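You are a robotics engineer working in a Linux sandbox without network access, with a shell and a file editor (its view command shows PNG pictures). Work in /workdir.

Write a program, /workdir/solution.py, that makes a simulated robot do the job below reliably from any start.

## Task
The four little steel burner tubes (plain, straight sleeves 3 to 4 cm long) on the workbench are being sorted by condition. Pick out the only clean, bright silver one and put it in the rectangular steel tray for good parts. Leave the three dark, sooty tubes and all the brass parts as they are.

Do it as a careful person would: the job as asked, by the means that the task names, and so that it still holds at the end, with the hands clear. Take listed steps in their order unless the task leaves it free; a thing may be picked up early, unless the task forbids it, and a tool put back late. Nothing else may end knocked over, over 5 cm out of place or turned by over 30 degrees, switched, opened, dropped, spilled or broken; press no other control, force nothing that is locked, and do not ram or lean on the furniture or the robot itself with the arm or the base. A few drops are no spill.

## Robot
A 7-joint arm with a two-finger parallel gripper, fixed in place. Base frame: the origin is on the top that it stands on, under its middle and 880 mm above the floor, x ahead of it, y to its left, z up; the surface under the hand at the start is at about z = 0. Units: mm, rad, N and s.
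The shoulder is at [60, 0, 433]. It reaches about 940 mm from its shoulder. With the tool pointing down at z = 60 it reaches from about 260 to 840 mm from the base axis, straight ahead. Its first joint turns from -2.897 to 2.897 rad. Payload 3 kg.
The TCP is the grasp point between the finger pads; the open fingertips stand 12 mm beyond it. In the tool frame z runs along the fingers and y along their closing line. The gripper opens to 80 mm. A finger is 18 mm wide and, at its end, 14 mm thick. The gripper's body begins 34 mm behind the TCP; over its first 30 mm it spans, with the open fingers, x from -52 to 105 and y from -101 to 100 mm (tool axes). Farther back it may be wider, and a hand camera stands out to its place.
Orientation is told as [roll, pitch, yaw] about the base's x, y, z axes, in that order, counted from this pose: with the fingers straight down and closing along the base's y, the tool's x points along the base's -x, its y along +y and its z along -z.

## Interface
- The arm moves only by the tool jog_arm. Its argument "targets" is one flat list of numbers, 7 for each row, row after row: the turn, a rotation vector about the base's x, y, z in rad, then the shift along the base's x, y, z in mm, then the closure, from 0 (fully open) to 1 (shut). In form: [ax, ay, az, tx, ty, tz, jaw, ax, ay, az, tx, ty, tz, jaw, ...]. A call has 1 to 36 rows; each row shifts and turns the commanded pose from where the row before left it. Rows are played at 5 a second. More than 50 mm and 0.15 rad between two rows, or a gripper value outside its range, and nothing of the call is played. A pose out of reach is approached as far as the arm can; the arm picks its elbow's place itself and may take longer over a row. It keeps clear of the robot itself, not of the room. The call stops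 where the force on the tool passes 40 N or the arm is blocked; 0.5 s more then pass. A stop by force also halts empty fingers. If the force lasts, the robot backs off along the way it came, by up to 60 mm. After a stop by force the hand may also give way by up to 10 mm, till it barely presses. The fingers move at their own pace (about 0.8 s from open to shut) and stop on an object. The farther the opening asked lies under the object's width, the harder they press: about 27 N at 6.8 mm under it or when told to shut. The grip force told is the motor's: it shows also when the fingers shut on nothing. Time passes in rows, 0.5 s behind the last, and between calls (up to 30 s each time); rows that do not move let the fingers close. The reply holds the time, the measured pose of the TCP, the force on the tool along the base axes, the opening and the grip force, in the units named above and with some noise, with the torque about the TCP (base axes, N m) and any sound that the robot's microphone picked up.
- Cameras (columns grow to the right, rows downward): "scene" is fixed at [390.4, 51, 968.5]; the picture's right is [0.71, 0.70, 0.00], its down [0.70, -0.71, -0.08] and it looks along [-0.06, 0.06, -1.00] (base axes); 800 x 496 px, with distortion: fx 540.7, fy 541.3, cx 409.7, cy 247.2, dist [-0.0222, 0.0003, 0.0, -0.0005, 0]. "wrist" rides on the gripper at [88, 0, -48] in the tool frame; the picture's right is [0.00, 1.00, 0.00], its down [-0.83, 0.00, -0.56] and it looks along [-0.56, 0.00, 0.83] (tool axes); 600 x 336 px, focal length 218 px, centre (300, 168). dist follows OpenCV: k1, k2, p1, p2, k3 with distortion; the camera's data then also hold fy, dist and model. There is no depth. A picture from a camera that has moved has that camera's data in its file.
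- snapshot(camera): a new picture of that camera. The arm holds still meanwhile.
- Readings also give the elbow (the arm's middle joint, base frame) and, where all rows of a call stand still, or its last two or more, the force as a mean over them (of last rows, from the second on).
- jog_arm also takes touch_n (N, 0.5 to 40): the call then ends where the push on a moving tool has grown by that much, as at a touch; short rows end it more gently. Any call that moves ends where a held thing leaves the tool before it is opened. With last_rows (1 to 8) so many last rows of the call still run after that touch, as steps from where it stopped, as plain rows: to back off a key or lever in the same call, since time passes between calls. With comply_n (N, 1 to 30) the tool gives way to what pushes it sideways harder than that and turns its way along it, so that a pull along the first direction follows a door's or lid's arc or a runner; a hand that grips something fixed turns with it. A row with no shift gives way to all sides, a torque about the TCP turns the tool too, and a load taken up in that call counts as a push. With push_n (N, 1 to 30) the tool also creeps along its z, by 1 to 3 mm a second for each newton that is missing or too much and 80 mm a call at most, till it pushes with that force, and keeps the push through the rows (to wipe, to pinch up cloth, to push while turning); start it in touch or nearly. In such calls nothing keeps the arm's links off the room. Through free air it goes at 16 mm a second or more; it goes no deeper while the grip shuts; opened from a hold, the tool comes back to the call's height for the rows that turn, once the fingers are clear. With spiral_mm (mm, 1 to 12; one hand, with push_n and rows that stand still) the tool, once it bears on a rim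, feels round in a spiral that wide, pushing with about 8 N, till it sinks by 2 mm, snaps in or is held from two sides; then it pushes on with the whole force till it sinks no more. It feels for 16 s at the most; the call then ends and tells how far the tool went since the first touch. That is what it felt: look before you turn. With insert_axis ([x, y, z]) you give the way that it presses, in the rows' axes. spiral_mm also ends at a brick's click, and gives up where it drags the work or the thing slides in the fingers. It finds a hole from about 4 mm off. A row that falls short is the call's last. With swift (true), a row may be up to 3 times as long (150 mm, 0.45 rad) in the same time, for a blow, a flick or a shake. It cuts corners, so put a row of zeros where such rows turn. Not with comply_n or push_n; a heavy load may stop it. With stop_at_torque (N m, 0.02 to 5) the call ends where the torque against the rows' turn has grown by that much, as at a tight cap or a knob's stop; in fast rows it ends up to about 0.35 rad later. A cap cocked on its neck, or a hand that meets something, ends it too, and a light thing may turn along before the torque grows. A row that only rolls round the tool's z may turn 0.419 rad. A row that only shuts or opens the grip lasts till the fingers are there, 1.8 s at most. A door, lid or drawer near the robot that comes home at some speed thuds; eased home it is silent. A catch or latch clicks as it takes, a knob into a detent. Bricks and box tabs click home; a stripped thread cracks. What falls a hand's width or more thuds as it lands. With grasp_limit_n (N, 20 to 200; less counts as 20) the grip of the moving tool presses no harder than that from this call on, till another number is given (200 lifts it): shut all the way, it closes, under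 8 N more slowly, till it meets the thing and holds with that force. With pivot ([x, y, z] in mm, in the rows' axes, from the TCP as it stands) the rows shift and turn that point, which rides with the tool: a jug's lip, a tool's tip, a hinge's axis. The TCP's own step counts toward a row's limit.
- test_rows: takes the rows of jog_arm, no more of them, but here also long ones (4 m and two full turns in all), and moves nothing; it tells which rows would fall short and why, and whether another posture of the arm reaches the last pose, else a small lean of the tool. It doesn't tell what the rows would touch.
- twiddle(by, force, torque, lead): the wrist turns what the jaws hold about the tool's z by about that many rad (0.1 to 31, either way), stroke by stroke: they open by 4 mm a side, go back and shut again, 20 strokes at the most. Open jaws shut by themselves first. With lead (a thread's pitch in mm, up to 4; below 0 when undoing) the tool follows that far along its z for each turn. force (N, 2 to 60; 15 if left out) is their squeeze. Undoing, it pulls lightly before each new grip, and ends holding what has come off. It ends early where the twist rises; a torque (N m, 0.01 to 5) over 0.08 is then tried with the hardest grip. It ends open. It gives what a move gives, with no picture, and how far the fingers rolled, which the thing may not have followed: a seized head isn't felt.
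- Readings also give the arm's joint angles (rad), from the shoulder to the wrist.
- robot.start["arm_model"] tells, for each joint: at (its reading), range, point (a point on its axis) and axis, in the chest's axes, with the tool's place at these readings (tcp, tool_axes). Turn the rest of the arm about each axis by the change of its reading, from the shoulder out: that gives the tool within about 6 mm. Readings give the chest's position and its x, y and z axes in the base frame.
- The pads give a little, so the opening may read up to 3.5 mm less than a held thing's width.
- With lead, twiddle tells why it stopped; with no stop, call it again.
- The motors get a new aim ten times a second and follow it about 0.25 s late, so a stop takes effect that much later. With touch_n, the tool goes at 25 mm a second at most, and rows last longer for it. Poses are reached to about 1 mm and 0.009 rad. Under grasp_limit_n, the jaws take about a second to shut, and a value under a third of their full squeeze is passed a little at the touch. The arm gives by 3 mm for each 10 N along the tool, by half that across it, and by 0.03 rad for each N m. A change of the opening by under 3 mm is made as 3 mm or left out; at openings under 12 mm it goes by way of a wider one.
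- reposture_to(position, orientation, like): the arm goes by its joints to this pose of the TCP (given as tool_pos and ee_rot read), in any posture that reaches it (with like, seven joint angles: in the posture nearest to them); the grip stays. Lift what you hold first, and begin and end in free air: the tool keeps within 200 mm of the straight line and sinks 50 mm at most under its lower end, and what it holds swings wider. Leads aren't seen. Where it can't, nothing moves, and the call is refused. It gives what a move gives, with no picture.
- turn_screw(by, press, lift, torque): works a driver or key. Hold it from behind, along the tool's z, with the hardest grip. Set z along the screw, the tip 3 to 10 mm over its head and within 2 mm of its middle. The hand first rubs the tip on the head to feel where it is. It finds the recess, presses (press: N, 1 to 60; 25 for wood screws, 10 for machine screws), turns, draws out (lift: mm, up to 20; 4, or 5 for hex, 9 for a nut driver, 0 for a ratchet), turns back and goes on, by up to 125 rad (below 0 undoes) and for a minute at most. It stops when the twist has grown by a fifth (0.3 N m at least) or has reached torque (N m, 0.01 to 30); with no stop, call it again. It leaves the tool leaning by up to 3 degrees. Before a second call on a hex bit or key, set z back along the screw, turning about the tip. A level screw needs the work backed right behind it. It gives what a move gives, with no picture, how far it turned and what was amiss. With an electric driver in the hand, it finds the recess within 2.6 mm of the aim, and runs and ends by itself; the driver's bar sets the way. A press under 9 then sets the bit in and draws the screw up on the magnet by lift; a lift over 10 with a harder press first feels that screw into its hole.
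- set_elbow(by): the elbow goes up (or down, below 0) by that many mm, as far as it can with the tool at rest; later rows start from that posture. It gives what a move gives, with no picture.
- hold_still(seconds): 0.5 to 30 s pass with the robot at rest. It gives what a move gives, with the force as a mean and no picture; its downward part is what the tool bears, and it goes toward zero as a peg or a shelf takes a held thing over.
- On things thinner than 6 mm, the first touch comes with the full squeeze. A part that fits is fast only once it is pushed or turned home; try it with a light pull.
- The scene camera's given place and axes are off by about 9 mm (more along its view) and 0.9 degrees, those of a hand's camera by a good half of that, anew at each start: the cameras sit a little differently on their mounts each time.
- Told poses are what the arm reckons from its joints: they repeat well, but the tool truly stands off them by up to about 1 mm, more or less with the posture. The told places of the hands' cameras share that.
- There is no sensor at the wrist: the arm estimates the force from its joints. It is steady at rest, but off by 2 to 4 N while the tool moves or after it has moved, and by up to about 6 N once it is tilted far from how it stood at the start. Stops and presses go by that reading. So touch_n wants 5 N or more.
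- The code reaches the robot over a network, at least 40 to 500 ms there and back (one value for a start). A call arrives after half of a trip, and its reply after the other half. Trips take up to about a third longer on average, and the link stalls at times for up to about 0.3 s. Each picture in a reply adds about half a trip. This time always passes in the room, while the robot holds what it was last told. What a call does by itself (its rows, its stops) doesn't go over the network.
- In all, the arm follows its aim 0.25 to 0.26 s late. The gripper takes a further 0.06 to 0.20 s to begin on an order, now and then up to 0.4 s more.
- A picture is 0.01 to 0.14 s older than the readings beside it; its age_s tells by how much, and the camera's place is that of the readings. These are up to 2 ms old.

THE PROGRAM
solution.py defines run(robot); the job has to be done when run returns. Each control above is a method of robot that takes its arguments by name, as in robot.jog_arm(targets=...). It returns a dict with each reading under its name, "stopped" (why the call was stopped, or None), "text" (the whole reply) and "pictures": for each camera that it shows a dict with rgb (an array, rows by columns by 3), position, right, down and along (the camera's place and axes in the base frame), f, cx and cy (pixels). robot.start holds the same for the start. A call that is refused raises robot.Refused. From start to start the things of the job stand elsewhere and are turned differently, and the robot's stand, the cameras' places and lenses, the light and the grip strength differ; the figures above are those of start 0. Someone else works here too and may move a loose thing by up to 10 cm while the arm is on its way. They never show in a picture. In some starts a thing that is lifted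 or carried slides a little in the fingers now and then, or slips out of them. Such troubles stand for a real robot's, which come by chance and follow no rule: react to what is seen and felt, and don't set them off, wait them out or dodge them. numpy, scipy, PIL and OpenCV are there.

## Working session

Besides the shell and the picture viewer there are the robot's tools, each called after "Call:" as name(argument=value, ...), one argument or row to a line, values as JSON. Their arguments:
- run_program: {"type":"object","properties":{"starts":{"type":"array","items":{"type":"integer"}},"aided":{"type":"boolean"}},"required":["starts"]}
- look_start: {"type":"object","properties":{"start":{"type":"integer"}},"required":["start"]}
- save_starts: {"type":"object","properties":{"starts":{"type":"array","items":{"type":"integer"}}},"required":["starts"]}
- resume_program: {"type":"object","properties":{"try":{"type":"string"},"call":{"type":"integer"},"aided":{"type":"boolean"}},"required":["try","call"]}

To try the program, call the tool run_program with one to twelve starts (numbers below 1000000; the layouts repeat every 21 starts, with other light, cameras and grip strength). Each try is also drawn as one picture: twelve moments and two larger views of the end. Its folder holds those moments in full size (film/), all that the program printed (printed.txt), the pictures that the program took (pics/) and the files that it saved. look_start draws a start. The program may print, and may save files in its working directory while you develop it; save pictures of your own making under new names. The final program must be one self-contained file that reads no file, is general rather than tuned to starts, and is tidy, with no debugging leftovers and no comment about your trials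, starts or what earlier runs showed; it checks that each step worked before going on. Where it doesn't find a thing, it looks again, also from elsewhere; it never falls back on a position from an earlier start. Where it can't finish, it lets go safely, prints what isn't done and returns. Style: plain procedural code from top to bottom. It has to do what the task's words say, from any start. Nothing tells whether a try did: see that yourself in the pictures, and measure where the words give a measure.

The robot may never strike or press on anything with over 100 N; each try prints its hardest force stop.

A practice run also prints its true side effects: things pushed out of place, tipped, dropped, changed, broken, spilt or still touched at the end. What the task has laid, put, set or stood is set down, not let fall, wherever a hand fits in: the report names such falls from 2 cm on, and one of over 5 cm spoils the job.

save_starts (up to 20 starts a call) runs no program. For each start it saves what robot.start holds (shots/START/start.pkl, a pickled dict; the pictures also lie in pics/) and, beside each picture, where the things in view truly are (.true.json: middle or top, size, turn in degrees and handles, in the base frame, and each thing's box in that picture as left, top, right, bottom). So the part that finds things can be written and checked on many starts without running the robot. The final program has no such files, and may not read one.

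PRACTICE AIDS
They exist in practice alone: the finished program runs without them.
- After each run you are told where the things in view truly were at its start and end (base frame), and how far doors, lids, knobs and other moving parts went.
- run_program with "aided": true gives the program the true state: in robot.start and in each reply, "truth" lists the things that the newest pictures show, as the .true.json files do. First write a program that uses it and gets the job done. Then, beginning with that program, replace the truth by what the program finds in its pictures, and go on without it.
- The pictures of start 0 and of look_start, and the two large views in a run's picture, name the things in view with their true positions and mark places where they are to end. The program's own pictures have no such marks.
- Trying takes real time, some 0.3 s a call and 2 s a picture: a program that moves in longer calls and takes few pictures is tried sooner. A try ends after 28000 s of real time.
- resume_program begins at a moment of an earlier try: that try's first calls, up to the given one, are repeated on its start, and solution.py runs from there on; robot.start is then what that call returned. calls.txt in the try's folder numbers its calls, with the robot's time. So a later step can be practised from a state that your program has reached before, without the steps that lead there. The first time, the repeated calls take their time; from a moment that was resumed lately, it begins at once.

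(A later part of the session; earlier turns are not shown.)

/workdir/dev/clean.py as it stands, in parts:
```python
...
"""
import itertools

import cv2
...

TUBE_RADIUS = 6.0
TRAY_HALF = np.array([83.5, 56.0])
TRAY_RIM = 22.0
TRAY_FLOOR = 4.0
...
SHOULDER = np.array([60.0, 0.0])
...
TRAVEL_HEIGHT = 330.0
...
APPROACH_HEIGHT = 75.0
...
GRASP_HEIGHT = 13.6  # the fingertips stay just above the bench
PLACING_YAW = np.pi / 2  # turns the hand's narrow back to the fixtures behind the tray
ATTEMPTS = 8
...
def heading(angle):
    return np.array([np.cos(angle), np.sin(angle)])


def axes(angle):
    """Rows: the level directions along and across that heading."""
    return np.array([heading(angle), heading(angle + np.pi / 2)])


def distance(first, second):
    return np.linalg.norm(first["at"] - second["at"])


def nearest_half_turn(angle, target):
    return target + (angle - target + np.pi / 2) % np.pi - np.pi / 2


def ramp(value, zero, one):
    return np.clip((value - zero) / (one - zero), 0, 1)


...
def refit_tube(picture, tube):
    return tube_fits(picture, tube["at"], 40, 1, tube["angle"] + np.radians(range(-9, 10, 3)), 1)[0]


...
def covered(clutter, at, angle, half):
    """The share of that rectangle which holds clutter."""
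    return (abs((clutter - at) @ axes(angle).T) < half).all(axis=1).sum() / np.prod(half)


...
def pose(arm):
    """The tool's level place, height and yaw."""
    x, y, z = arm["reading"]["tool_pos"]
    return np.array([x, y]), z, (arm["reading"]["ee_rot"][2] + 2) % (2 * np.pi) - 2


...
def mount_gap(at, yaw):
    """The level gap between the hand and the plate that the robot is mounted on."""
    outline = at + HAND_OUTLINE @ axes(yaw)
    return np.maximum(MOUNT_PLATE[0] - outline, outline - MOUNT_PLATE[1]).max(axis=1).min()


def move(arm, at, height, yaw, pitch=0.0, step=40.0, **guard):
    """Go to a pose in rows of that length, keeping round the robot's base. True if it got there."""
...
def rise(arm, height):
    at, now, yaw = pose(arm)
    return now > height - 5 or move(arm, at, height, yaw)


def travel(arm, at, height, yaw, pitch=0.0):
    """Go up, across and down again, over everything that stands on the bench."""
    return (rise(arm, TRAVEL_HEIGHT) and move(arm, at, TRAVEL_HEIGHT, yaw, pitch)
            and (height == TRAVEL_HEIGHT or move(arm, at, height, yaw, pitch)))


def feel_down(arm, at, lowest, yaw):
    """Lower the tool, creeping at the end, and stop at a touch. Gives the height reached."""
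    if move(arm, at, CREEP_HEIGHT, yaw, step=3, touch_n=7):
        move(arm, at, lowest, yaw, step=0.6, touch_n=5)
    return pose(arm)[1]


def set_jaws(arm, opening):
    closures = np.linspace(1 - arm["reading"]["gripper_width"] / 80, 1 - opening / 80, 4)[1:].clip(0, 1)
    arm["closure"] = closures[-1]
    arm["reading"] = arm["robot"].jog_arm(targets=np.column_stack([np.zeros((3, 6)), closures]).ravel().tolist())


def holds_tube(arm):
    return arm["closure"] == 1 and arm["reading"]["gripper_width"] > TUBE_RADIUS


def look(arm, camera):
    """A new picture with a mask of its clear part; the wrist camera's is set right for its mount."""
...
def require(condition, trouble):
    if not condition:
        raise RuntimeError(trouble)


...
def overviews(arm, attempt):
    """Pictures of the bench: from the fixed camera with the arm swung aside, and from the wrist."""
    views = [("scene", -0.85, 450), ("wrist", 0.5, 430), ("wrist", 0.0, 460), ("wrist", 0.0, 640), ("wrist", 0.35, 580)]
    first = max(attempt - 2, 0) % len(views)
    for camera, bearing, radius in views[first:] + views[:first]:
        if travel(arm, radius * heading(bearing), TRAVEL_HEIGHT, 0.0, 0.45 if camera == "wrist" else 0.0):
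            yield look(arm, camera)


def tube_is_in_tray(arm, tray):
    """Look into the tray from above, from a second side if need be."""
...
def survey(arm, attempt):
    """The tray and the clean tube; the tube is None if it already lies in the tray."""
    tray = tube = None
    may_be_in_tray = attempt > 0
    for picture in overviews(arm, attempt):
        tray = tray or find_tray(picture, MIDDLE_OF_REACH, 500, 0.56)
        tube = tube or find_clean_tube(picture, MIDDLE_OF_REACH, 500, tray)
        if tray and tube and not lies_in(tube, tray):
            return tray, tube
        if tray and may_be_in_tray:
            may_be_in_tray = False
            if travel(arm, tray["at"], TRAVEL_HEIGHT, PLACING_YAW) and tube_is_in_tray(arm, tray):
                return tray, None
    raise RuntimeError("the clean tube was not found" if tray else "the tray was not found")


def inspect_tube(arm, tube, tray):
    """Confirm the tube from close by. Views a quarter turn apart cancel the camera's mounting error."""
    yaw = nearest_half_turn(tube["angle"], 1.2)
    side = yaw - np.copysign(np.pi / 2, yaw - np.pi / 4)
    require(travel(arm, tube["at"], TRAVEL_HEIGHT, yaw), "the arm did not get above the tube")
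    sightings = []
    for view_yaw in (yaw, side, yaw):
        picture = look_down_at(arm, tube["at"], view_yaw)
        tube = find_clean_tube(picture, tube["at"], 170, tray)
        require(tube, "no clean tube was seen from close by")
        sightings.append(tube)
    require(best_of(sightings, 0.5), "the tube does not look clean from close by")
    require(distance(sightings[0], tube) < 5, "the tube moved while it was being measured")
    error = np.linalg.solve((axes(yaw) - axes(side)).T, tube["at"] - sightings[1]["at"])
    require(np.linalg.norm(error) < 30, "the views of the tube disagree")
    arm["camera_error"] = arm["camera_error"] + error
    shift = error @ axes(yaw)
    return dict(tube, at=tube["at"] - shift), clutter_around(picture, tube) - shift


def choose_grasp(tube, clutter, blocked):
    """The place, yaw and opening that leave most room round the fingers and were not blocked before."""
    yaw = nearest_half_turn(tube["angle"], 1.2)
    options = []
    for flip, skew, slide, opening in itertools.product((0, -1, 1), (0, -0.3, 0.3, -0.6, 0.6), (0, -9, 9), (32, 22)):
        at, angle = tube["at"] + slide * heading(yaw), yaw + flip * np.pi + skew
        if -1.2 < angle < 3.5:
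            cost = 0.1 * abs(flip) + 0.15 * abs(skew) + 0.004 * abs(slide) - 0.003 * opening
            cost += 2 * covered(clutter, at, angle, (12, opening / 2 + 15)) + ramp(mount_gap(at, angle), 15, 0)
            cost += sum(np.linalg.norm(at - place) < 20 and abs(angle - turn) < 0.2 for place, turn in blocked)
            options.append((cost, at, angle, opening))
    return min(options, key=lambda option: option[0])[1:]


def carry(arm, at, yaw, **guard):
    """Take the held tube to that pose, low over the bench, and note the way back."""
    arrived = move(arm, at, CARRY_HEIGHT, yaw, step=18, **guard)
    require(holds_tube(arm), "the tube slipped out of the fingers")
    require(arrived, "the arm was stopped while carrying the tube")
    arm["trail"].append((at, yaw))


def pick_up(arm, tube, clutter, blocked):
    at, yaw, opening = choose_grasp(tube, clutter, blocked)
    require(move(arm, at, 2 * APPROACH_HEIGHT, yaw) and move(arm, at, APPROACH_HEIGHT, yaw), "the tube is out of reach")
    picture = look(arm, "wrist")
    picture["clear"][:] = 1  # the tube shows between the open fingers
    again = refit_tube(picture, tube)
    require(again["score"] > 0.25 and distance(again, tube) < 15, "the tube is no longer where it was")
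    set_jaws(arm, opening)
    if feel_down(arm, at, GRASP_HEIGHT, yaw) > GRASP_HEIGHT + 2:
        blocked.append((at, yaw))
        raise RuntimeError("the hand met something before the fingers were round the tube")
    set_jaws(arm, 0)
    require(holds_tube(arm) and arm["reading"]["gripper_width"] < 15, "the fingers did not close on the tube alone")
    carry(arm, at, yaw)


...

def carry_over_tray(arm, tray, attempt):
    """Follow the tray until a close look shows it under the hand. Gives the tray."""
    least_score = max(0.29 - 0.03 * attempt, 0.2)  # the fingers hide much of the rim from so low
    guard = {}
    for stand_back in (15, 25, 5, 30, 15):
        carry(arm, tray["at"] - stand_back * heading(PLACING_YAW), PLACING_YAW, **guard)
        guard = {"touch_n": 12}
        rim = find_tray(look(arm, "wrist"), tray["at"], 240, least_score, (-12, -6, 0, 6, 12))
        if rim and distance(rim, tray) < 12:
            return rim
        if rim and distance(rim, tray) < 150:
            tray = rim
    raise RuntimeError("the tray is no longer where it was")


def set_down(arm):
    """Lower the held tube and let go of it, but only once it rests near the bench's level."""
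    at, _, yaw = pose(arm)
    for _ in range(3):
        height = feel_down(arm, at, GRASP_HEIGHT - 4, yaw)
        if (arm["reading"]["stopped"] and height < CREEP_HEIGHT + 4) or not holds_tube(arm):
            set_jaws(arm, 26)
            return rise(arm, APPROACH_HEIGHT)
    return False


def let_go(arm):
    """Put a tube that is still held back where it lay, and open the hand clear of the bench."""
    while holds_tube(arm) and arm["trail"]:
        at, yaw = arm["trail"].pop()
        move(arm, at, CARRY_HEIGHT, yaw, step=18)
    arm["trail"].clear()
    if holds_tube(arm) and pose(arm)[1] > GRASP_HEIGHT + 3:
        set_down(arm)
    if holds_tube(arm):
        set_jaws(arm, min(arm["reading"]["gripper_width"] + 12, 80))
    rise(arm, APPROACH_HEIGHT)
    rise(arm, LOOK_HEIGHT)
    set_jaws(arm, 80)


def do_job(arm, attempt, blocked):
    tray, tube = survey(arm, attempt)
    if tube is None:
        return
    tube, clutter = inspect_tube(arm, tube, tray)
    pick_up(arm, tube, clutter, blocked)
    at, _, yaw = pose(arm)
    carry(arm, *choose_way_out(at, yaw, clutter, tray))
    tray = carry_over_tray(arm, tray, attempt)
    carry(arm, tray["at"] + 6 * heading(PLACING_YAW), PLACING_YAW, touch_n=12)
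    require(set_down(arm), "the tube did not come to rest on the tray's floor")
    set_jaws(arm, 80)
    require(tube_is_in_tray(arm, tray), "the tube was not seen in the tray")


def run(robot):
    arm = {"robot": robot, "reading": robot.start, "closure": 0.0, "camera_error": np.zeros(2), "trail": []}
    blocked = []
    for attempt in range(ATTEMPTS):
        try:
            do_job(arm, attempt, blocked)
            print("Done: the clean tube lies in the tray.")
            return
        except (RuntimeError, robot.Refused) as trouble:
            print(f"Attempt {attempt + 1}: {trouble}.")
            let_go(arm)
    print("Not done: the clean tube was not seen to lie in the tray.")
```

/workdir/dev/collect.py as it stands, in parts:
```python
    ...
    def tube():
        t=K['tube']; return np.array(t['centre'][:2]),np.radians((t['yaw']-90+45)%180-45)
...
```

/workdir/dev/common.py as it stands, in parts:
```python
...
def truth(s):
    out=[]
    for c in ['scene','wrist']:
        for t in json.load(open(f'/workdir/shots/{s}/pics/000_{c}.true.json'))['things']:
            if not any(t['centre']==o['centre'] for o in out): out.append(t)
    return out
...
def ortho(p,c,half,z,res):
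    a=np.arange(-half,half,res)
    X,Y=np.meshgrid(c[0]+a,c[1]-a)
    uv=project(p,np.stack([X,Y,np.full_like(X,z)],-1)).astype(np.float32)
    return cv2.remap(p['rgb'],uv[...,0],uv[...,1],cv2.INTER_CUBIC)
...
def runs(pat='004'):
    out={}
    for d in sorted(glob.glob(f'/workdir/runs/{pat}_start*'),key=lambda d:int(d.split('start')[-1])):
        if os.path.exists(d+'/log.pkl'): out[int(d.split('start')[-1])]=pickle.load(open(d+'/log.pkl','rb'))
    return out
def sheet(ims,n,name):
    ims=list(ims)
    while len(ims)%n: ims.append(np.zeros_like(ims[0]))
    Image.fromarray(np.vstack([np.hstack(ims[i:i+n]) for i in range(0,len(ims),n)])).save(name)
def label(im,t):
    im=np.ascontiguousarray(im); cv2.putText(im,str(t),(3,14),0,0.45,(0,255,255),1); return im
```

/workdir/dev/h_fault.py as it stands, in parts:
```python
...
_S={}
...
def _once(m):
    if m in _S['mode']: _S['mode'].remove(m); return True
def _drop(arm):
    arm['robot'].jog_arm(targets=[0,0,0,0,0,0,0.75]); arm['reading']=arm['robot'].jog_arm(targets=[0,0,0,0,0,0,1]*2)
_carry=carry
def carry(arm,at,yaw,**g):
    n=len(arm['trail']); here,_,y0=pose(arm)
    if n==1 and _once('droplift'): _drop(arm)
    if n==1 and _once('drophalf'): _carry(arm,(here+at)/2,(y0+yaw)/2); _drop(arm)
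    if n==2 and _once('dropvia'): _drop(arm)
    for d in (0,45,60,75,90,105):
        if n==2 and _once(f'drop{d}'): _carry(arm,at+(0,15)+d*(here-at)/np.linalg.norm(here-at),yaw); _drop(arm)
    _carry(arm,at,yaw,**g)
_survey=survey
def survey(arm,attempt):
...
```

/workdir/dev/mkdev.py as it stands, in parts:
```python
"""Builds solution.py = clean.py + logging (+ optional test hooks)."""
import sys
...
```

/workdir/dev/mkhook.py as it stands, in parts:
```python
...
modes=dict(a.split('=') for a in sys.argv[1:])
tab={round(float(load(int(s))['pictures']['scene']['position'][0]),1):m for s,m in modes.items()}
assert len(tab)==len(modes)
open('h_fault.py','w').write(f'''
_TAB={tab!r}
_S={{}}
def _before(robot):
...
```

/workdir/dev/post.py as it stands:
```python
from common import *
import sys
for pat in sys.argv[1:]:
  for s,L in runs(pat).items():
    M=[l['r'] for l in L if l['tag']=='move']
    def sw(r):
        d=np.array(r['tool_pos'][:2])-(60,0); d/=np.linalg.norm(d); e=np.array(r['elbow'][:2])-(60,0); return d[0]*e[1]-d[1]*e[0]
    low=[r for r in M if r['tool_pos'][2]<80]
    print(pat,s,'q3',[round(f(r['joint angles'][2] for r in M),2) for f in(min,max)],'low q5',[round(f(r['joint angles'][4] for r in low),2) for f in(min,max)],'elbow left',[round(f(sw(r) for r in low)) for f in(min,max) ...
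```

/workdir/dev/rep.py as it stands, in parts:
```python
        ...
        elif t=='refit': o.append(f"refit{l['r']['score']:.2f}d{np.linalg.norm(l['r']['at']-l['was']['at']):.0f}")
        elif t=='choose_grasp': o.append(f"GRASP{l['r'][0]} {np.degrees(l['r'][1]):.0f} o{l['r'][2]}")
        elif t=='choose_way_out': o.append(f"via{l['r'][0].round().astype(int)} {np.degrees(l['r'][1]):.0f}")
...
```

```bash
cd /workdir/dev; cp clean.py clean_v2.py; python3 - <<'E'
s=open('clean.py').read()
def rep(a,b):
    global s
    assert s.count(a)==1,(s.count(a),a)
    s=s.replace(a,b)
def between(a,b,new):
    global s
    i=s.index(a); j=s.index(b,i); s=s[:i]+new+s[j:]
rep("import itertools\n","import contextlib\nimport itertools\n")
rep("TUBE_RADIUS = 6.0\n","TUBE_RADIUS = 6.0\nTUBE_LENGTH = 42.0\n")
rep('''def axes(angle):''','''def bearing_of(vector):
    return np.arctan2(vector[1], vector[0])


def axes(angle):''')
between("def travel(","def feel_down",'''def travel(arm, at, yaw, pitch=0.0):
    """Go up and across, over everything that stands on the bench."""
    return rise(arm, TRAVEL_HEIGHT) and move(arm, at, TRAVEL_HEIGHT, yaw, pitch)


def go_above(arm, at, yaw):
    """Travel there and set the elbow upright, so that the forearm won't stand out sideways low down."""
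    require(travel(arm, at, yaw), "the arm did not get across the bench")
    at = pose(arm)[0]
    bearing = bearing_of(at - SHOULDER)
    with contextlib.suppress(arm["robot"].Refused):
        arm["reading"] = arm["robot"].reposture_to(position=[*at, TRAVEL_HEIGHT], orientation=[0.0, 0.0, yaw],
                                                   like=[bearing, 0.0, 0.0, 2.5, 0.0, 0.8, bearing - yaw])


''')
rep("travel(arm, radius * heading(bearing), TRAVEL_HEIGHT, 0.0,","travel(arm, radius * heading(bearing), 0.0,")
rep('''            if travel(arm, tray["at"], TRAVEL_HEIGHT, PLACING_YAW) and tube_is_in_tray(arm, tray):''','''            go_above(arm, tray["at"], PLACING_YAW)
            if tube_is_in_tray(arm, tray):''')
rep('''    require(travel(arm, tube["at"], TRAVEL_HEIGHT, yaw), "the arm did not get above the tube")''','''    go_above(arm, tube["at"], yaw)''')
between("def choose_grasp","def carry(",'''def choose_grasp(tube, clutter, bumps):
    """The grasp with most room round the fingers: across the tube or, where that is hemmed in, by its ends."""
    axis = nearest_half_turn(tube["angle"], 1.2)
    along, across = axes(axis)
    grasps = []
    for skew, slide, opening in itertools.product((0, -0.3, 0.3, -0.6, 0.6), (0, -9, 9), (32, 22)):
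        at = tube["at"] + slide * along
        grasps.append({"entry": at, "at": at, "yaw": axis + skew, "opening": opening, "width": 2 * TUBE_RADIUS,
                       "cost": 0.15 * abs(skew) + 0.004 * abs(slide) - 0.003 * opening})
    for way in (-1, 0, 1):
        grasps.append({"entry": tube["at"] + 16 * way * across, "at": tube["at"] + 4 * way * across,
                       "yaw": axis + np.pi / 2, "opening": TUBE_LENGTH + 14, "width": TUBE_LENGTH, "cost": 0.1})
    options = []
    for grasp, flip in itertools.product(grasps, (0, -1, 1)):
        entry, yaw = grasp["entry"], grasp["yaw"] + flip * np.pi
        if YAW_RANGE[0] < yaw < YAW_RANGE[1]:
            cost = grasp["cost"] + 0.03 * abs(yaw - axis) + ramp(mount_gap(entry, yaw), 15, 0)
            cost += 2 * covered(clutter, entry, yaw, (12, grasp["opening"] / 2 + 15))
            cost += sum(np.linalg.norm(entry - place) < 12 and abs(np.sin(yaw - turn)) < 0.2 for place, turn in bumps)
            options.append(dict(grasp, yaw=yaw, cost=cost))
    return min(options, key=lambda option: option["cost"])


''')
rep("PLACING_YAW = ","YAW_RANGE = (-1.2, 3.5)\nPLACING_YAW = ")
rep('''    require(arrived, "the arm was stopped while carrying the tube")
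''','''    if not arrived:
        arm["bumps"].append(pose(arm)[::2])
        raise RuntimeError("the arm was stopped while carrying the tube")
''')
between("def pick_up","def carry_over_tray",'''def pick_up(arm, tube, clutter):
    grasp = choose_grasp(tube, clutter, arm["bumps"])
    entry, yaw = grasp["entry"], grasp["yaw"]
    for height in (2 * APPROACH_HEIGHT, APPROACH_HEIGHT):
        require(move(arm, entry, height, yaw), "the tube is out of reach")
    picture = look(arm, "wrist")
    picture["clear"][:] = 1  # the tube shows between the open fingers
    again = refit_tube(picture, tube)
    require(again["score"] > 0.25 and distance(again, tube) < 15, "the tube is no longer where it was")
    set_jaws(arm, grasp["opening"])
    if feel_down(arm, entry, GRASP_HEIGHT, yaw) > GRASP_HEIGHT + 2:
        arm["bumps"].append((entry, yaw))
        raise RuntimeError("the hand met something before the fingers were round the tube")
    if (grasp["at"] != entry).any():
        move(arm, grasp["at"], GRASP_HEIGHT + 0.5, yaw, step=1, touch_n=7)
    set_jaws(arm, 0)
    require(-4 < arm["reading"]["gripper_width"] - grasp["width"] < 1.5, "the fingers did not close on the tube alone")
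    carry(arm, grasp["at"], yaw)


def choose_way_out(arm, clutter, tray):
    """A pose part of the way to the tray, reached over bare mat, clear of the mount and of any bump."""
    at, _, yaw = pose(arm)
    clutter = clutter[(abs((clutter - tray["at"]) @ axes(tray["angle"]).T) > TRAY_HALF + 35).any(axis=1)]
    length = min(120, np.linalg.norm(tray["at"] - at) / 2)
    options = []
    for veer, twist in itertools.product(np.linspace(-0.6, 0.6, 13), (0, -0.6, 0.6, -1.2)):
        bearing = bearing_of(tray["at"] - at) + veer
        via = np.array([*(at + length * heading(bearing)), yaw + twist])
        way = np.vstack([np.linspace([*at, yaw], via, 8)[1:], np.linspace(via, [*tray["at"], PLACING_YAW], 8)])
        cost = 0.02 * abs(veer) + 0.005 * abs(twist) + (not YAW_RANGE[0] < via[2] < YAW_RANGE[1])
        cost += sum(covered(clutter, (at + via[:2]) / 2, bearing, (length / 2 + 1, lane)) for lane in (30, 50))
        cost += 2 * ramp(min(mount_gap(point[:2], point[2]) for point in way), 25, -25)
        cost += sum(ramp(np.linalg.norm(way[4:, :2] - place, axis=1).min(), 60, 0) for place, _ in arm["bumps"])
        options.append((cost, via[:2], via[2]))
    return min(options, key=lambda option: option[0])[1:]


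''')
rep('''            set_jaws(arm, 26)
            return rise''','''            release(arm)
            return rise''')
rep('''        set_jaws(arm, min(arm["reading"]["gripper_width"] + 12, 80))''','''        release(arm)''')
rep('''def holds_tube''','''def release(arm):
    set_jaws(arm, min(arm["reading"]["gripper_width"] + 13, 80))


def holds_tube''')
rep("def do_job(arm, attempt, blocked):","def do_job(arm, attempt):")
rep('''    pick_up(arm, tube, clutter, blocked)
    at, _, yaw = pose(arm)
    carry(arm, *choose_way_out(at, yaw, clutter, tray))''','''    pick_up(arm, tube, clutter)
    carry(arm, *choose_way_out(arm, clutter, tray))''')
rep('''"closure": 0.0, "camera_error": np.zeros(2), "trail": []}
    blocked = []
''','''"closure": 0.0, "camera_error": np.zeros(2),
           "trail": [], "bumps": []}
''')
rep("do_job(arm, attempt, blocked)","do_job(arm, attempt)")
open('clean.py','w').write(s)

s=open('rep.py').read()
rep('''f"GRASP{l['r'][0]} {np.degrees(l['r'][1]):.0f} o{l['r'][2]}"''','''f"GRASP{l['r']['entry']} {np.degrees(l['r']['yaw']):.0f} o{l['r']['opening']}"''')
open('rep.py','w').write(s)

s=open('mkhook.py').read()
rep("_TAB={tab!r}\n","_TAB={tab!r}\n")
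rep('''    _carry(arm,at,yaw,**g)
''','''    for m in list(_S['mode']):
        if n==2 and m.startswith('at:') and _once(m):
            x,y,a=map(float,m.split(':')[1:]); p=np.array([x,y]); _carry(arm,p,a); move(arm,p,38,a,step=4); _drop(arm); move(arm,p,55,a)
    _carry(arm,at,yaw,**g)
''')
rep("tab={round","""def expand(s,m):
    T=truth(int(s))
    if m.startswith('wall'):
        _,gap,turn=m.split(':'); t=[t for t in T if 'tray' in t['name']][0]; a=np.radians(t['yaw'])
        k=max(range(4),key=lambda k:np.cos(a+k*np.pi/2-np.radians(150))); n=a+k*np.pi/2
        p=np.array(t['centre'][:2])+((85,57.5)[k%2]+float(gap))*np.array([np.cos(n),np.sin(n)])
        return f"at:{p[0]:.0f}:{p[1]:.0f}:{(n+np.pi/2+np.radians(float(turn))+0.2)%np.pi-0.2:.2f}"
    return m
modes={s:expand(s,m) for s,m in modes.items()}; print(modes)
tab={round""")
open('mkhook.py','w').write(s)
E
python3 mkhook.py 11=drop90 1=wall:9:0 2=wall:18:0 3=wall:25:90 16=wall:22:45; python3 mkdev.py h_fault.py
```

```text
{'11': 'drop90', '1': 'at:638:-49:1.55', '2': 'at:450:-29:1.34', '3': 'at:393:48:2.71', '16': 'at:366:-21:2.09'}
```

Call:
run_program(
  starts=[11,1,2,3,16],
)

```text
start 11: the program ran to its end; ended at 118 s after 57 calls; force stops 0; side effects: none; picture: runs/010_start11/film.png
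truly, at the start (base frame, mm): burner tube middle [276.0, 256.0, 6.0], turned 164.0 degrees; steel parts tray middle [564.0, 80.0, 11.0], turned -31.0 degrees
truly, at the end (base frame, mm): burner tube middle [562.0, 81.0, 10.0], turned 0.0 degrees; steel parts tray middle [564.0, 80.0, 11.0], turned -31.0 degrees; clamp ram middle [580.0, 240.0, 170.0], slid to 0.0 (shut 0.0, open 32.0); clamp lever middle [558.0, 260.0, 210.0], turned to 0.0 degrees (shut 0.0, open 90.0); sealing pad middle [580.0, 240.0, 103.0], slid to -0.0 (shut 0.0, open 13.0); hand pump middle [680.0, 230.0, 123.0], slid to -0.0 (shut 0.0, open 40.0); vent button middle [635.0, 220.0, 32.0], slid to -0.0 (shut 0.0, open 4.0); gauge needle middle [658.0, 298.0, 103.0], turned to -0.0 degrees (shut 0.0, open 275.0); lid of the wax tin middle [770.0, 180.0, 20.0], turned 0.0 degrees; tin of wax middle [770.0, 180.0, 11.0], turned 0.0 degrees; burner tube middle [370.0, 211.0, 6.0], turned 0.0 degrees; short burner tube middle [380.0, 268.0, 7.0], turned 40.0 degrees; burner tube middle [263.0, 180.0, 6.0], turned 20.0 degrees; brass wire wheel middle [860.0, 330.0, 135.0], turned to 0.0 degrees (shut 0.0, open 360.0); short domed cap middle [279.0, 304.0, 20.0], turned 0.0 degrees; domed cap middle [268.0, 334.0, 24.0], turned 0.0 degrees
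truly, parts that move: clamp lever turns from 0 (shut) to 90 (open) degrees: 0 at the start, 0 to 0 on the way, 0 at the end; vent button slides from 0 (shut) to 4 (open) mm: -0 at the start, -0 to -0 on the way, -0 at the end; clamp ram slides from 0 (shut) to 32 (open) mm: 0 at the start, 0 to 0 on the way, 0 at the end; hand pump slides from 0 (shut) to 40 (open) mm: -0 at the start, -0 to -0 on the way, -0 at the end; gauge needle turns from 0 (shut) to 275 (open) degrees: -0 at the start, -0 to -0 on the way, -0 at the end; brass wire wheel turns from 0 (shut) to 360 (open) degrees: 0 at the start, 0 to 0 on the way, 0 at the end; sealing pad slides from 0 (shut) to 13 (open) mm: -0 at the start, -0 to -0 on the way, -0 at the end
MODE ['drop90']
Attempt 1: the tube slipped out of the fingers.
Done: the clean tube lies in the tray.

start 1: the program ran to its end; ended at 331 s after 151 calls; force stops 0; side effects: none; picture: runs/010_start1/film.png
truly, at the start (base frame, mm): burner tube middle [326.0, 206.0, 6.0], turned 164.0 degrees; steel parts tray middle [704.0, -50.0, 11.0], turned 89.0 degrees; clamp lever middle [608.0, 210.0, 210.0], turned to 0.0 degrees (shut 0.0, open 90.0); clamp ram middle [630.0, 190.0, 170.0], slid to 0.0 (shut 0.0, open 32.0); sealing pad middle [630.0, 190.0, 103.0], slid to -0.0 (shut 0.0, open 13.0); burner tube middle [420.0, 161.0, 6.0], turned 0.0 degrees; hand pump middle [730.0, 180.0, 123.0], slid to -0.0 (shut 0.0, open 40.0); burner tube middle [313.0, 130.0, 6.0], turned 20.0 degrees; vent button middle [685.0, 170.0, 32.0], slid to -0.0 (shut 0.0, open 4.0); short burner tube middle [430.0, 218.0, 7.0], turned 40.0 degrees; short domed cap middle [329.0, 254.0, 20.0], turned 0.0 degrees
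truly, at the end (base frame, mm): burner tube middle [638.0, -55.0, 6.0], turned -1.0 degrees; steel parts tray middle [704.0, -50.0, 11.0], turned 89.0 degrees; clamp lever middle [608.0, 210.0, 210.0], turned to 0.0 degrees (shut 0.0, open 90.0); clamp ram middle [630.0, 190.0, 170.0], slid to 0.0 (shut 0.0, open 32.0); sealing pad middle [630.0, 190.0, 103.0], slid to -0.0 (shut 0.0, open 13.0); hand pump middle [730.0, 180.0, 123.0], slid to -0.0 (shut 0.0, open 40.0); short burner tube middle [430.0, 218.0, 7.0], turned 40.0 degrees; burner tube middle [420.0, 161.0, 6.0], turned 0.0 degrees; top second small parts cabinet drawer middle [642.0, 543.0, 248.0], slid to 0.0 (shut 0.0, open 125.0); second left small parts cabinet drawer middle [544.0, 543.0, 175.0], slid to 0.0 (shut 0.0, open 125.0); short domed cap middle [329.0, 254.0, 20.0], turned 0.0 degrees; domed cap middle [318.0, 284.0, 24.0], turned 0.0 degrees; second second small parts cabinet drawer middle [642.0, 543.0, 175.0], slid to 0.0 (shut 0.0, open 125.0); burner tube middle [313.0, 130.0, 6.0], turned 20.0 degrees; washer middle [531.0, 523.0, 86.0], turned -175.0 degrees; domed cap middle [282.0, 293.0, 25.0], turned 0.0 degrees
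truly, parts that move: clamp lever turns from 0 (shut) to 90 (open) degrees: 0 at the start, 0 to 0 on the way, 0 at the end; clamp ram slides from 0 (shut) to 32 (open) mm: 0 at the start, 0 to 0 on the way, 0 at the end; sealing pad slides from 0 (shut) to 13 (open) mm: -0 at the start, -0 to -0 on the way, -0 at the end; hand pump slides from 0 (shut) to 40 (open) mm: -0 at the start, -0 to -0 on the way, -0 at the end; vent button slides from 0 (shut) to 4 (open) mm: -0 at the start, -0 to -0 on the way, -0 at the end; brass wire wheel turns from 0 (shut) to 360 (open) degrees: 0 at the start, 0 to 0 on the way, 0 at the end; polisher start button slides from 0 (shut) to 4 (open) mm: -0 at the start, -0 to -0 on the way, -0 at the end; gauge needle turns from 0 (shut) to 275 (open) degrees: -0 at the start, -0 to -0 on the way, -0 at the end
MODE ['at:638:-49:1.55']
Attempt 1: the tube slipped out of the fingers.
Attempt 2: the clean tube was not found.
Attempt 3: the clean tube was not found.
Attempt 4: the clean tube was not found.
Attempt 5: the clean tube was not found.
Attempt 6: no clean tube was seen from close by.
Attempt 7: the clean tube was not found.
Attempt 8: the clean tube was not found.
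Not done: the clean tube was not seen to lie in the tray.

start 2: the program ran to its end; ended at 313 s after 150 calls; force stops 0; side effects: none; picture: runs/010_start2/film.png
truly, at the start (base frame, mm): burner tube middle [276.0, 206.0, 6.0], turned 164.0 degrees; steel parts tray middle [524.0, -46.0, 11.0], turned 77.0 degrees; clamp lever middle [558.0, 210.0, 210.0], turned to 0.0 degrees (shut 0.0, open 90.0); clamp ram middle [580.0, 190.0, 170.0], slid to 0.0 (shut 0.0, open 32.0); sealing pad middle [580.0, 190.0, 103.0], slid to -0.0 (shut 0.0, open 13.0); hand pump middle [680.0, 180.0, 123.0], slid to -0.0 (shut 0.0, open 40.0); vent button middle [635.0, 170.0, 32.0], slid to -0.0 (shut 0.0, open 4.0); burner tube middle [370.0, 161.0, 6.0], turned 0.0 degrees; short burner tube middle [380.0, 218.0, 7.0], turned 40.0 degrees; burner tube middle [263.0, 130.0, 6.0], turned 20.0 degrees; lid of the wax tin middle [770.0, 130.0, 20.0], turned 0.0 degrees
truly, at the end (base frame, mm): burner tube middle [449.0, -35.0, 6.0], turned 167.0 degrees; steel parts tray middle [524.0, -46.0, 11.0], turned 77.0 degrees; burner tube middle [370.0, 161.0, 6.0], turned 0.0 degrees; short domed cap middle [279.0, 254.0, 20.0], turned 0.0 degrees; short burner tube middle [380.0, 218.0, 7.0], turned 40.0 degrees; burner tube middle [263.0, 130.0, 6.0], turned 20.0 degrees; domed cap middle [268.0, 284.0, 24.0], turned 0.0 degrees; knurled ring nut middle [221.0, 208.0, 4.0], turned 0.0 degrees; knurled ring nut middle [223.0, 226.0, 4.0], turned 0.0 degrees; domed cap middle [232.0, 293.0, 25.0], turned 0.0 degrees; knurled ring nut middle [206.0, 209.0, 4.0], turned 0.0 degrees; knurled ring nut middle [220.0, 242.0, 4.0], turned 0.0 degrees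; clamp lever middle [558.0, 210.0, 210.0], turned to 0.0 degrees (shut 0.0, open 90.0); knurled ring nut middle [207.0, 225.0, 4.0], turned 0.0 degrees; knurled ring nut middle [190.0, 209.0, 4.0], turned 0.0 degrees; knurled ring nut middle [204.0, 241.0, 4.0], turned 0.0 degrees
truly, parts that move: clamp lever turns from 0 (shut) to 90 (open) degrees: 0 at the start, 0 to 0 on the way, 0 at the end; clamp ram slides from 0 (shut) to 32 (open) mm: 0 at the start, 0 to 0 on the way, 0 at the end; sealing pad slides from 0 (shut) to 13 (open) mm: -0 at the start, -0 to -0 on the way, -0 at the end; hand pump slides from 0 (shut) to 40 (open) mm: -0 at the start, -0 to -0 on the way, -0 at the end; vent button slides from 0 (shut) to 4 (open) mm: -0 at the start, -0 to -0 on the way, -0 at the end; gauge needle turns from 0 (shut) to 275 (open) degrees: -0 at the start, -0 to -0 on the way, -0 at the end; top left small parts cabinet drawer slides from 0 (shut) to 125 (open) mm: 0 at the start, 0 to 0 on the way, 0 at the end; brass wire wheel turns from 0 (shut) to 360 (open) degrees: 0 at the start, 0 to 0 on the way, 0 at the end
MODE ['at:450:-29:1.34']
Attempt 1: the tube slipped out of the fingers.
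Attempt 2: the clean tube was not found.
Attempt 3: the clean tube was not found.
Attempt 4: the clean tube was not found.
Attempt 5: no clean tube was seen from close by.
Attempt 6: no clean tube was seen from close by.
Attempt 7: no clean tube was seen from close by.
Attempt 8: no clean tube was seen from close by.
Not done: the clean tube was not seen to lie in the tray.

start 3: the program ran to its end; ended at 113 s after 59 calls; force stops 0; side effects: none; picture: runs/010_start3/film.png
truly, at the start (base frame, mm): burner tube middle [226.0, 256.0, 6.0], turned 164.0 degrees; steel parts tray middle [468.0, 13.0, 11.0], turned 65.0 degrees; clamp ram middle [530.0, 240.0, 170.0], slid to 0.0 (shut 0.0, open 32.0); clamp lever middle [508.0, 260.0, 210.0], turned to 0.0 degrees (shut 0.0, open 90.0); sealing pad middle [530.0, 240.0, 103.0], slid to -0.0 (shut 0.0, open 13.0); hand pump middle [630.0, 230.0, 123.0], slid to -0.0 (shut 0.0, open 40.0); vent button middle [585.0, 220.0, 32.0], slid to -0.0 (shut 0.0, open 4.0); burner tube middle [320.0, 211.0, 6.0], turned 0.0 degrees
truly, at the end (base frame, mm): burner tube middle [470.0, 17.0, 10.0], turned 0.0 degrees; steel parts tray middle [468.0, 13.0, 11.0], turned 65.0 degrees; clamp ram middle [530.0, 240.0, 170.0], slid to 0.0 (shut 0.0, open 32.0); clamp lever middle [508.0, 260.0, 210.0], turned to 0.0 degrees (shut 0.0, open 90.0); sealing pad middle [530.0, 240.0, 103.0], slid to -0.0 (shut 0.0, open 13.0); hand pump middle [630.0, 230.0, 123.0], slid to -0.0 (shut 0.0, open 40.0); vent button middle [585.0, 220.0, 32.0], slid to -0.0 (shut 0.0, open 4.0); burner tube middle [320.0, 211.0, 6.0], turned 0.0 degrees; gauge needle middle [608.0, 298.0, 103.0], turned to -0.0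 degrees (shut 0.0, open 275.0); lid of the wax tin middle [720.0, 180.0, 20.0], turned 0.0 degrees; short burner tube middle [330.0, 268.0, 7.0], turned 40.0 degrees; tin of wax middle [720.0, 180.0, 11.0], turned 0.0 degrees; burner tube middle [213.0, 180.0, 6.0], turned 20.0 degrees; short domed cap middle [229.0, 304.0, 20.0], turned 0.0 degrees; knurled ring nut middle [171.0, 258.0, 4.0], turned 0.0 degrees; knurled ring nut middle [173.0, 276.0, 4.0], turned 0.0 degrees
truly, parts that move: clamp ram slides from 0 (shut) to 32 (open) mm: 0 at the start, 0 to 0 on the way, 0 at the end; clamp lever turns from 0 (shut) to 90 (open) degrees: 0 at the start, 0 to 0 on the way, 0 at the end; sealing pad slides from 0 (shut) to 13 (open) mm: -0 at the start, -0 to -0 on the way, -0 at the end; hand pump slides from 0 (shut) to 40 (open) mm: -0 at the start, -0 to -0 on the way, -0 at the end; vent button slides from 0 (shut) to 4 (open) mm: -0 at the start, -0 to -0 on the way, -0 at the end; gauge needle turns from 0 (shut) to 275 (open) degrees: -0 at the start, -0 to -0 on the way, -0 at the end
MODE ['at:393:48:2.71']
Attempt 1: the tube slipped out of the fingers.
Done: the clean tube lies in the tray.

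start 16: the program ran to its end; ended at 127 s after 59 calls; force stops 0; side effects: none; picture: runs/010_start16/film.png
truly, at the start (base frame, mm): burner tube middle [326.0, 206.0, 6.0], turned 164.0 degrees; steel parts tray middle [443.0, -42.0, 11.0], turned 75.0 degrees; air chamber middle [193.0, 334.0, 21.0], turned -33.0 degrees; domed cap middle [246.0, 294.0, 25.0], turned 0.0 degrees; domed cap middle [282.0, 293.0, 25.0], turned 0.0 degrees; domed cap middle [215.0, 294.0, 26.0], turned 0.0 degrees; air chamber middle [150.0, 335.0, 21.0], turned 55.0 degrees; domed cap middle [318.0, 284.0, 24.0], turned 0.0 degrees; perforated disc middle [313.0, 357.0, 1.0], turned 0.0 degrees; air chamber middle [113.0, 333.0, 21.0], turned 92.0 degrees; short domed cap middle [329.0, 254.0, 20.0], turned 0.0 degrees; burner nozzle middle [163.0, 273.0, 17.0], turned 0.0 degrees; burner nozzle middle [145.0, 270.0, 17.0], turned 0.0 degrees; knurled ring nut middle [238.0, 243.0, 4.0], turned 0.0 degrees; knurled ring nut middle [270.0, 242.0, 4.0], turned 0.0 degrees; knurled ring nut middle [254.0, 241.0, 4.0], turned 0.0 degrees
truly, at the end (base frame, mm): burner tube middle [504.0, -32.0, 10.0], turned 180.0 degrees; steel parts tray middle [503.0, -35.0, 11.0], turned 74.0 degrees; clamp ram middle [630.0, 190.0, 170.0], slid to 0.0 (shut 0.0, open 32.0); sealing pad middle [630.0, 190.0, 103.0], slid to -0.0 (shut 0.0, open 13.0); burner tube middle [420.0, 161.0, 6.0], turned 0.0 degrees; burner tube middle [313.0, 130.0, 6.0], turned 20.0 degrees; short burner tube middle [430.0, 218.0, 7.0], turned 40.0 degrees; gauge needle middle [708.0, 248.0, 103.0], turned to -0.0 degrees (shut 0.0, open 275.0); short domed cap middle [329.0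, 254.0, 20.0], turned 0.0 degrees; knurled ring nut middle [271.0, 208.0, 4.0], turned 0.0 degrees; lid of the wax tin middle [820.0, 130.0, 20.0], turned 0.0 degrees; knurled ring nut middle [256.0, 209.0, 4.0], turned 0.0 degrees; knurled ring nut middle [273.0, 226.0, 4.0], turned 0.0 degrees; tin of wax middle [820.0, 130.0, 11.0], turned 0.0 degrees; domed cap middle [318.0, 284.0, 24.0], turned 0.0 degrees; knurled ring nut middle [240.0, 209.0, 4.0], turned 0.0 degrees
truly, parts that move: clamp lever turns from 0 (shut) to 90 (open) degrees: 0 at the start, 0 to 0 on the way, 0 at the end; clamp ram slides from 0 (shut) to 32 (open) mm: 0 at the start, 0 to 0 on the way, 0 at the end; sealing pad slides from 0 (shut) to 13 (open) mm: -0 at the start, -0 to -0 on the way, -0 at the end; gauge needle turns from 0 (shut) to 275 (open) degrees: -0 at the start, -0 to -0 on the way, -0 at the end
MODE ['at:366:-21:2.09']
Attempt 1: the tube slipped out of the fingers.
Done: the clean tube lies in the tray.
```

```bash
cd /workdir/dev; python3 rep.py 010 16 3 11 | cut -c1-520; python3 post.py 010; python3 fk.py 010 | tail -1; cat > v4.py <<'E'
from common import *
R=runs('010'); ims=[]
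for s,c in((1,(638,-55)),(2,(449,-35))):
    seen=[]
    for l in [l for l in R[s] if l['tag']=='look'][5:]:
        k=np.append(l['tool'],100*np.array(l['p']['right']))
        if any(np.linalg.norm(k-o)<25 for o in seen) or len(seen)>=8: continue
        seen.append(k); ims.append(label(ortho(l['p'],c,60,6,0.6)[:200,:200],f"{s} {l['cam']} {np.int32(l['tool'])}"))
    while len(ims)%8: ims.append(np.zeros_like(ims[0]))
sheet(ims,8,'/tmp/a.png')
E
python3 v4.py
```

```text
3 tray0.85@[473  22] tube0.95/0.02 tube1.00/0.08 tube1.00/0.89 tube1.00/0.10 clean1.00/1.00 GRASP[225.8 256.4] 75 o32 refit0.55d2 z12.8 via[304 166] 6 tray0.84@[473  22] tube0.54/0.04 tube0.67/0.34 tube0.98/0.18 tube0.71/0.28 clean0.98/0.71 GRASP[398.8  58.4] 153 o32 refit0.73d1 z13.4 via[435  40] 153 tray0.46@[470  12] z17.1 tray0.93@[468  13] in0.27 | MODE ['at:393:48:2.71'] Attempt 1: the tube slipped out of the fingers. Done: the clean tube lies in the tray. 
11 tray0.91@[568  84] tube0.99/0.20 tube0.97/0.15 tube0.83/0.74 tube1.00/0.92 clean1.00/0.97 GRASP[276.1 257.3] 75 o32 refit0.47d3 z14.0 via[337 154] 75 tray0.92@[568  84] tube1.00/0.52 tube0.84/0.38 tube0.92/0.14 tube0.90/0.36 clean0.92/0.90 GRASP[406.3 144.1] 51 o32 refit0.55d5 z13.4 via[487 114] 51 tray0.61@[561  77] z17.9 tray0.95@[563  76] in0.23 | MODE ['drop90'] Attempt 1: the tube slipped out of the fingers. Done: the clean tube lies in the tray. 
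16 tray0.93@[436 -36] tube1.00/0.14 tube0.98/0.33 tube0.98/0.52 tube1.00/0.24 clean1.00/0.98 GRASP[326.4 206.9] 75 o32 refit0.50d4 z13.9 via[376  98] 75 tray0.93@[496 -29] tube0.99/0.14 tube0.96/0.51 tube0.65/0.08 tube0.95/0.62 clean0.96/0.95 GRASP[365.4 -20.6] 120 o32 refit0.63d4 z13.8 via[431 -25] 120 tray0.41@[504 -36] z18.2 tray0.89@[502 -35] in0.34/0.08 | MODE ['at:366:-21:2.09'] Attempt 1: the tube slipped out of the fingers. Done: the clean tube lies in the tray. 
010 1 q3 [-0.95, 0.34] low q5 [-0.35, -0.01] elbow left [-45, 3] []
010 2 q3 [-0.8, 0.61] low q5 [-0.62, -0.08] elbow left [-60, 10] []
010 3 q3 [-0.47, 0.6] low q5 [-1.26, 0.48] elbow left [-43, 28] []
010 11 q3 [-0.32, 0.57] low q5 [-0.47, -0.05] elbow left [-47, 7] []
010 16 q3 [-1.19, 0.5] low q5 [-0.68, 0.27] elbow left [-21, 29] []
010 1:177 2:232 3:147 11:171 16:201
```

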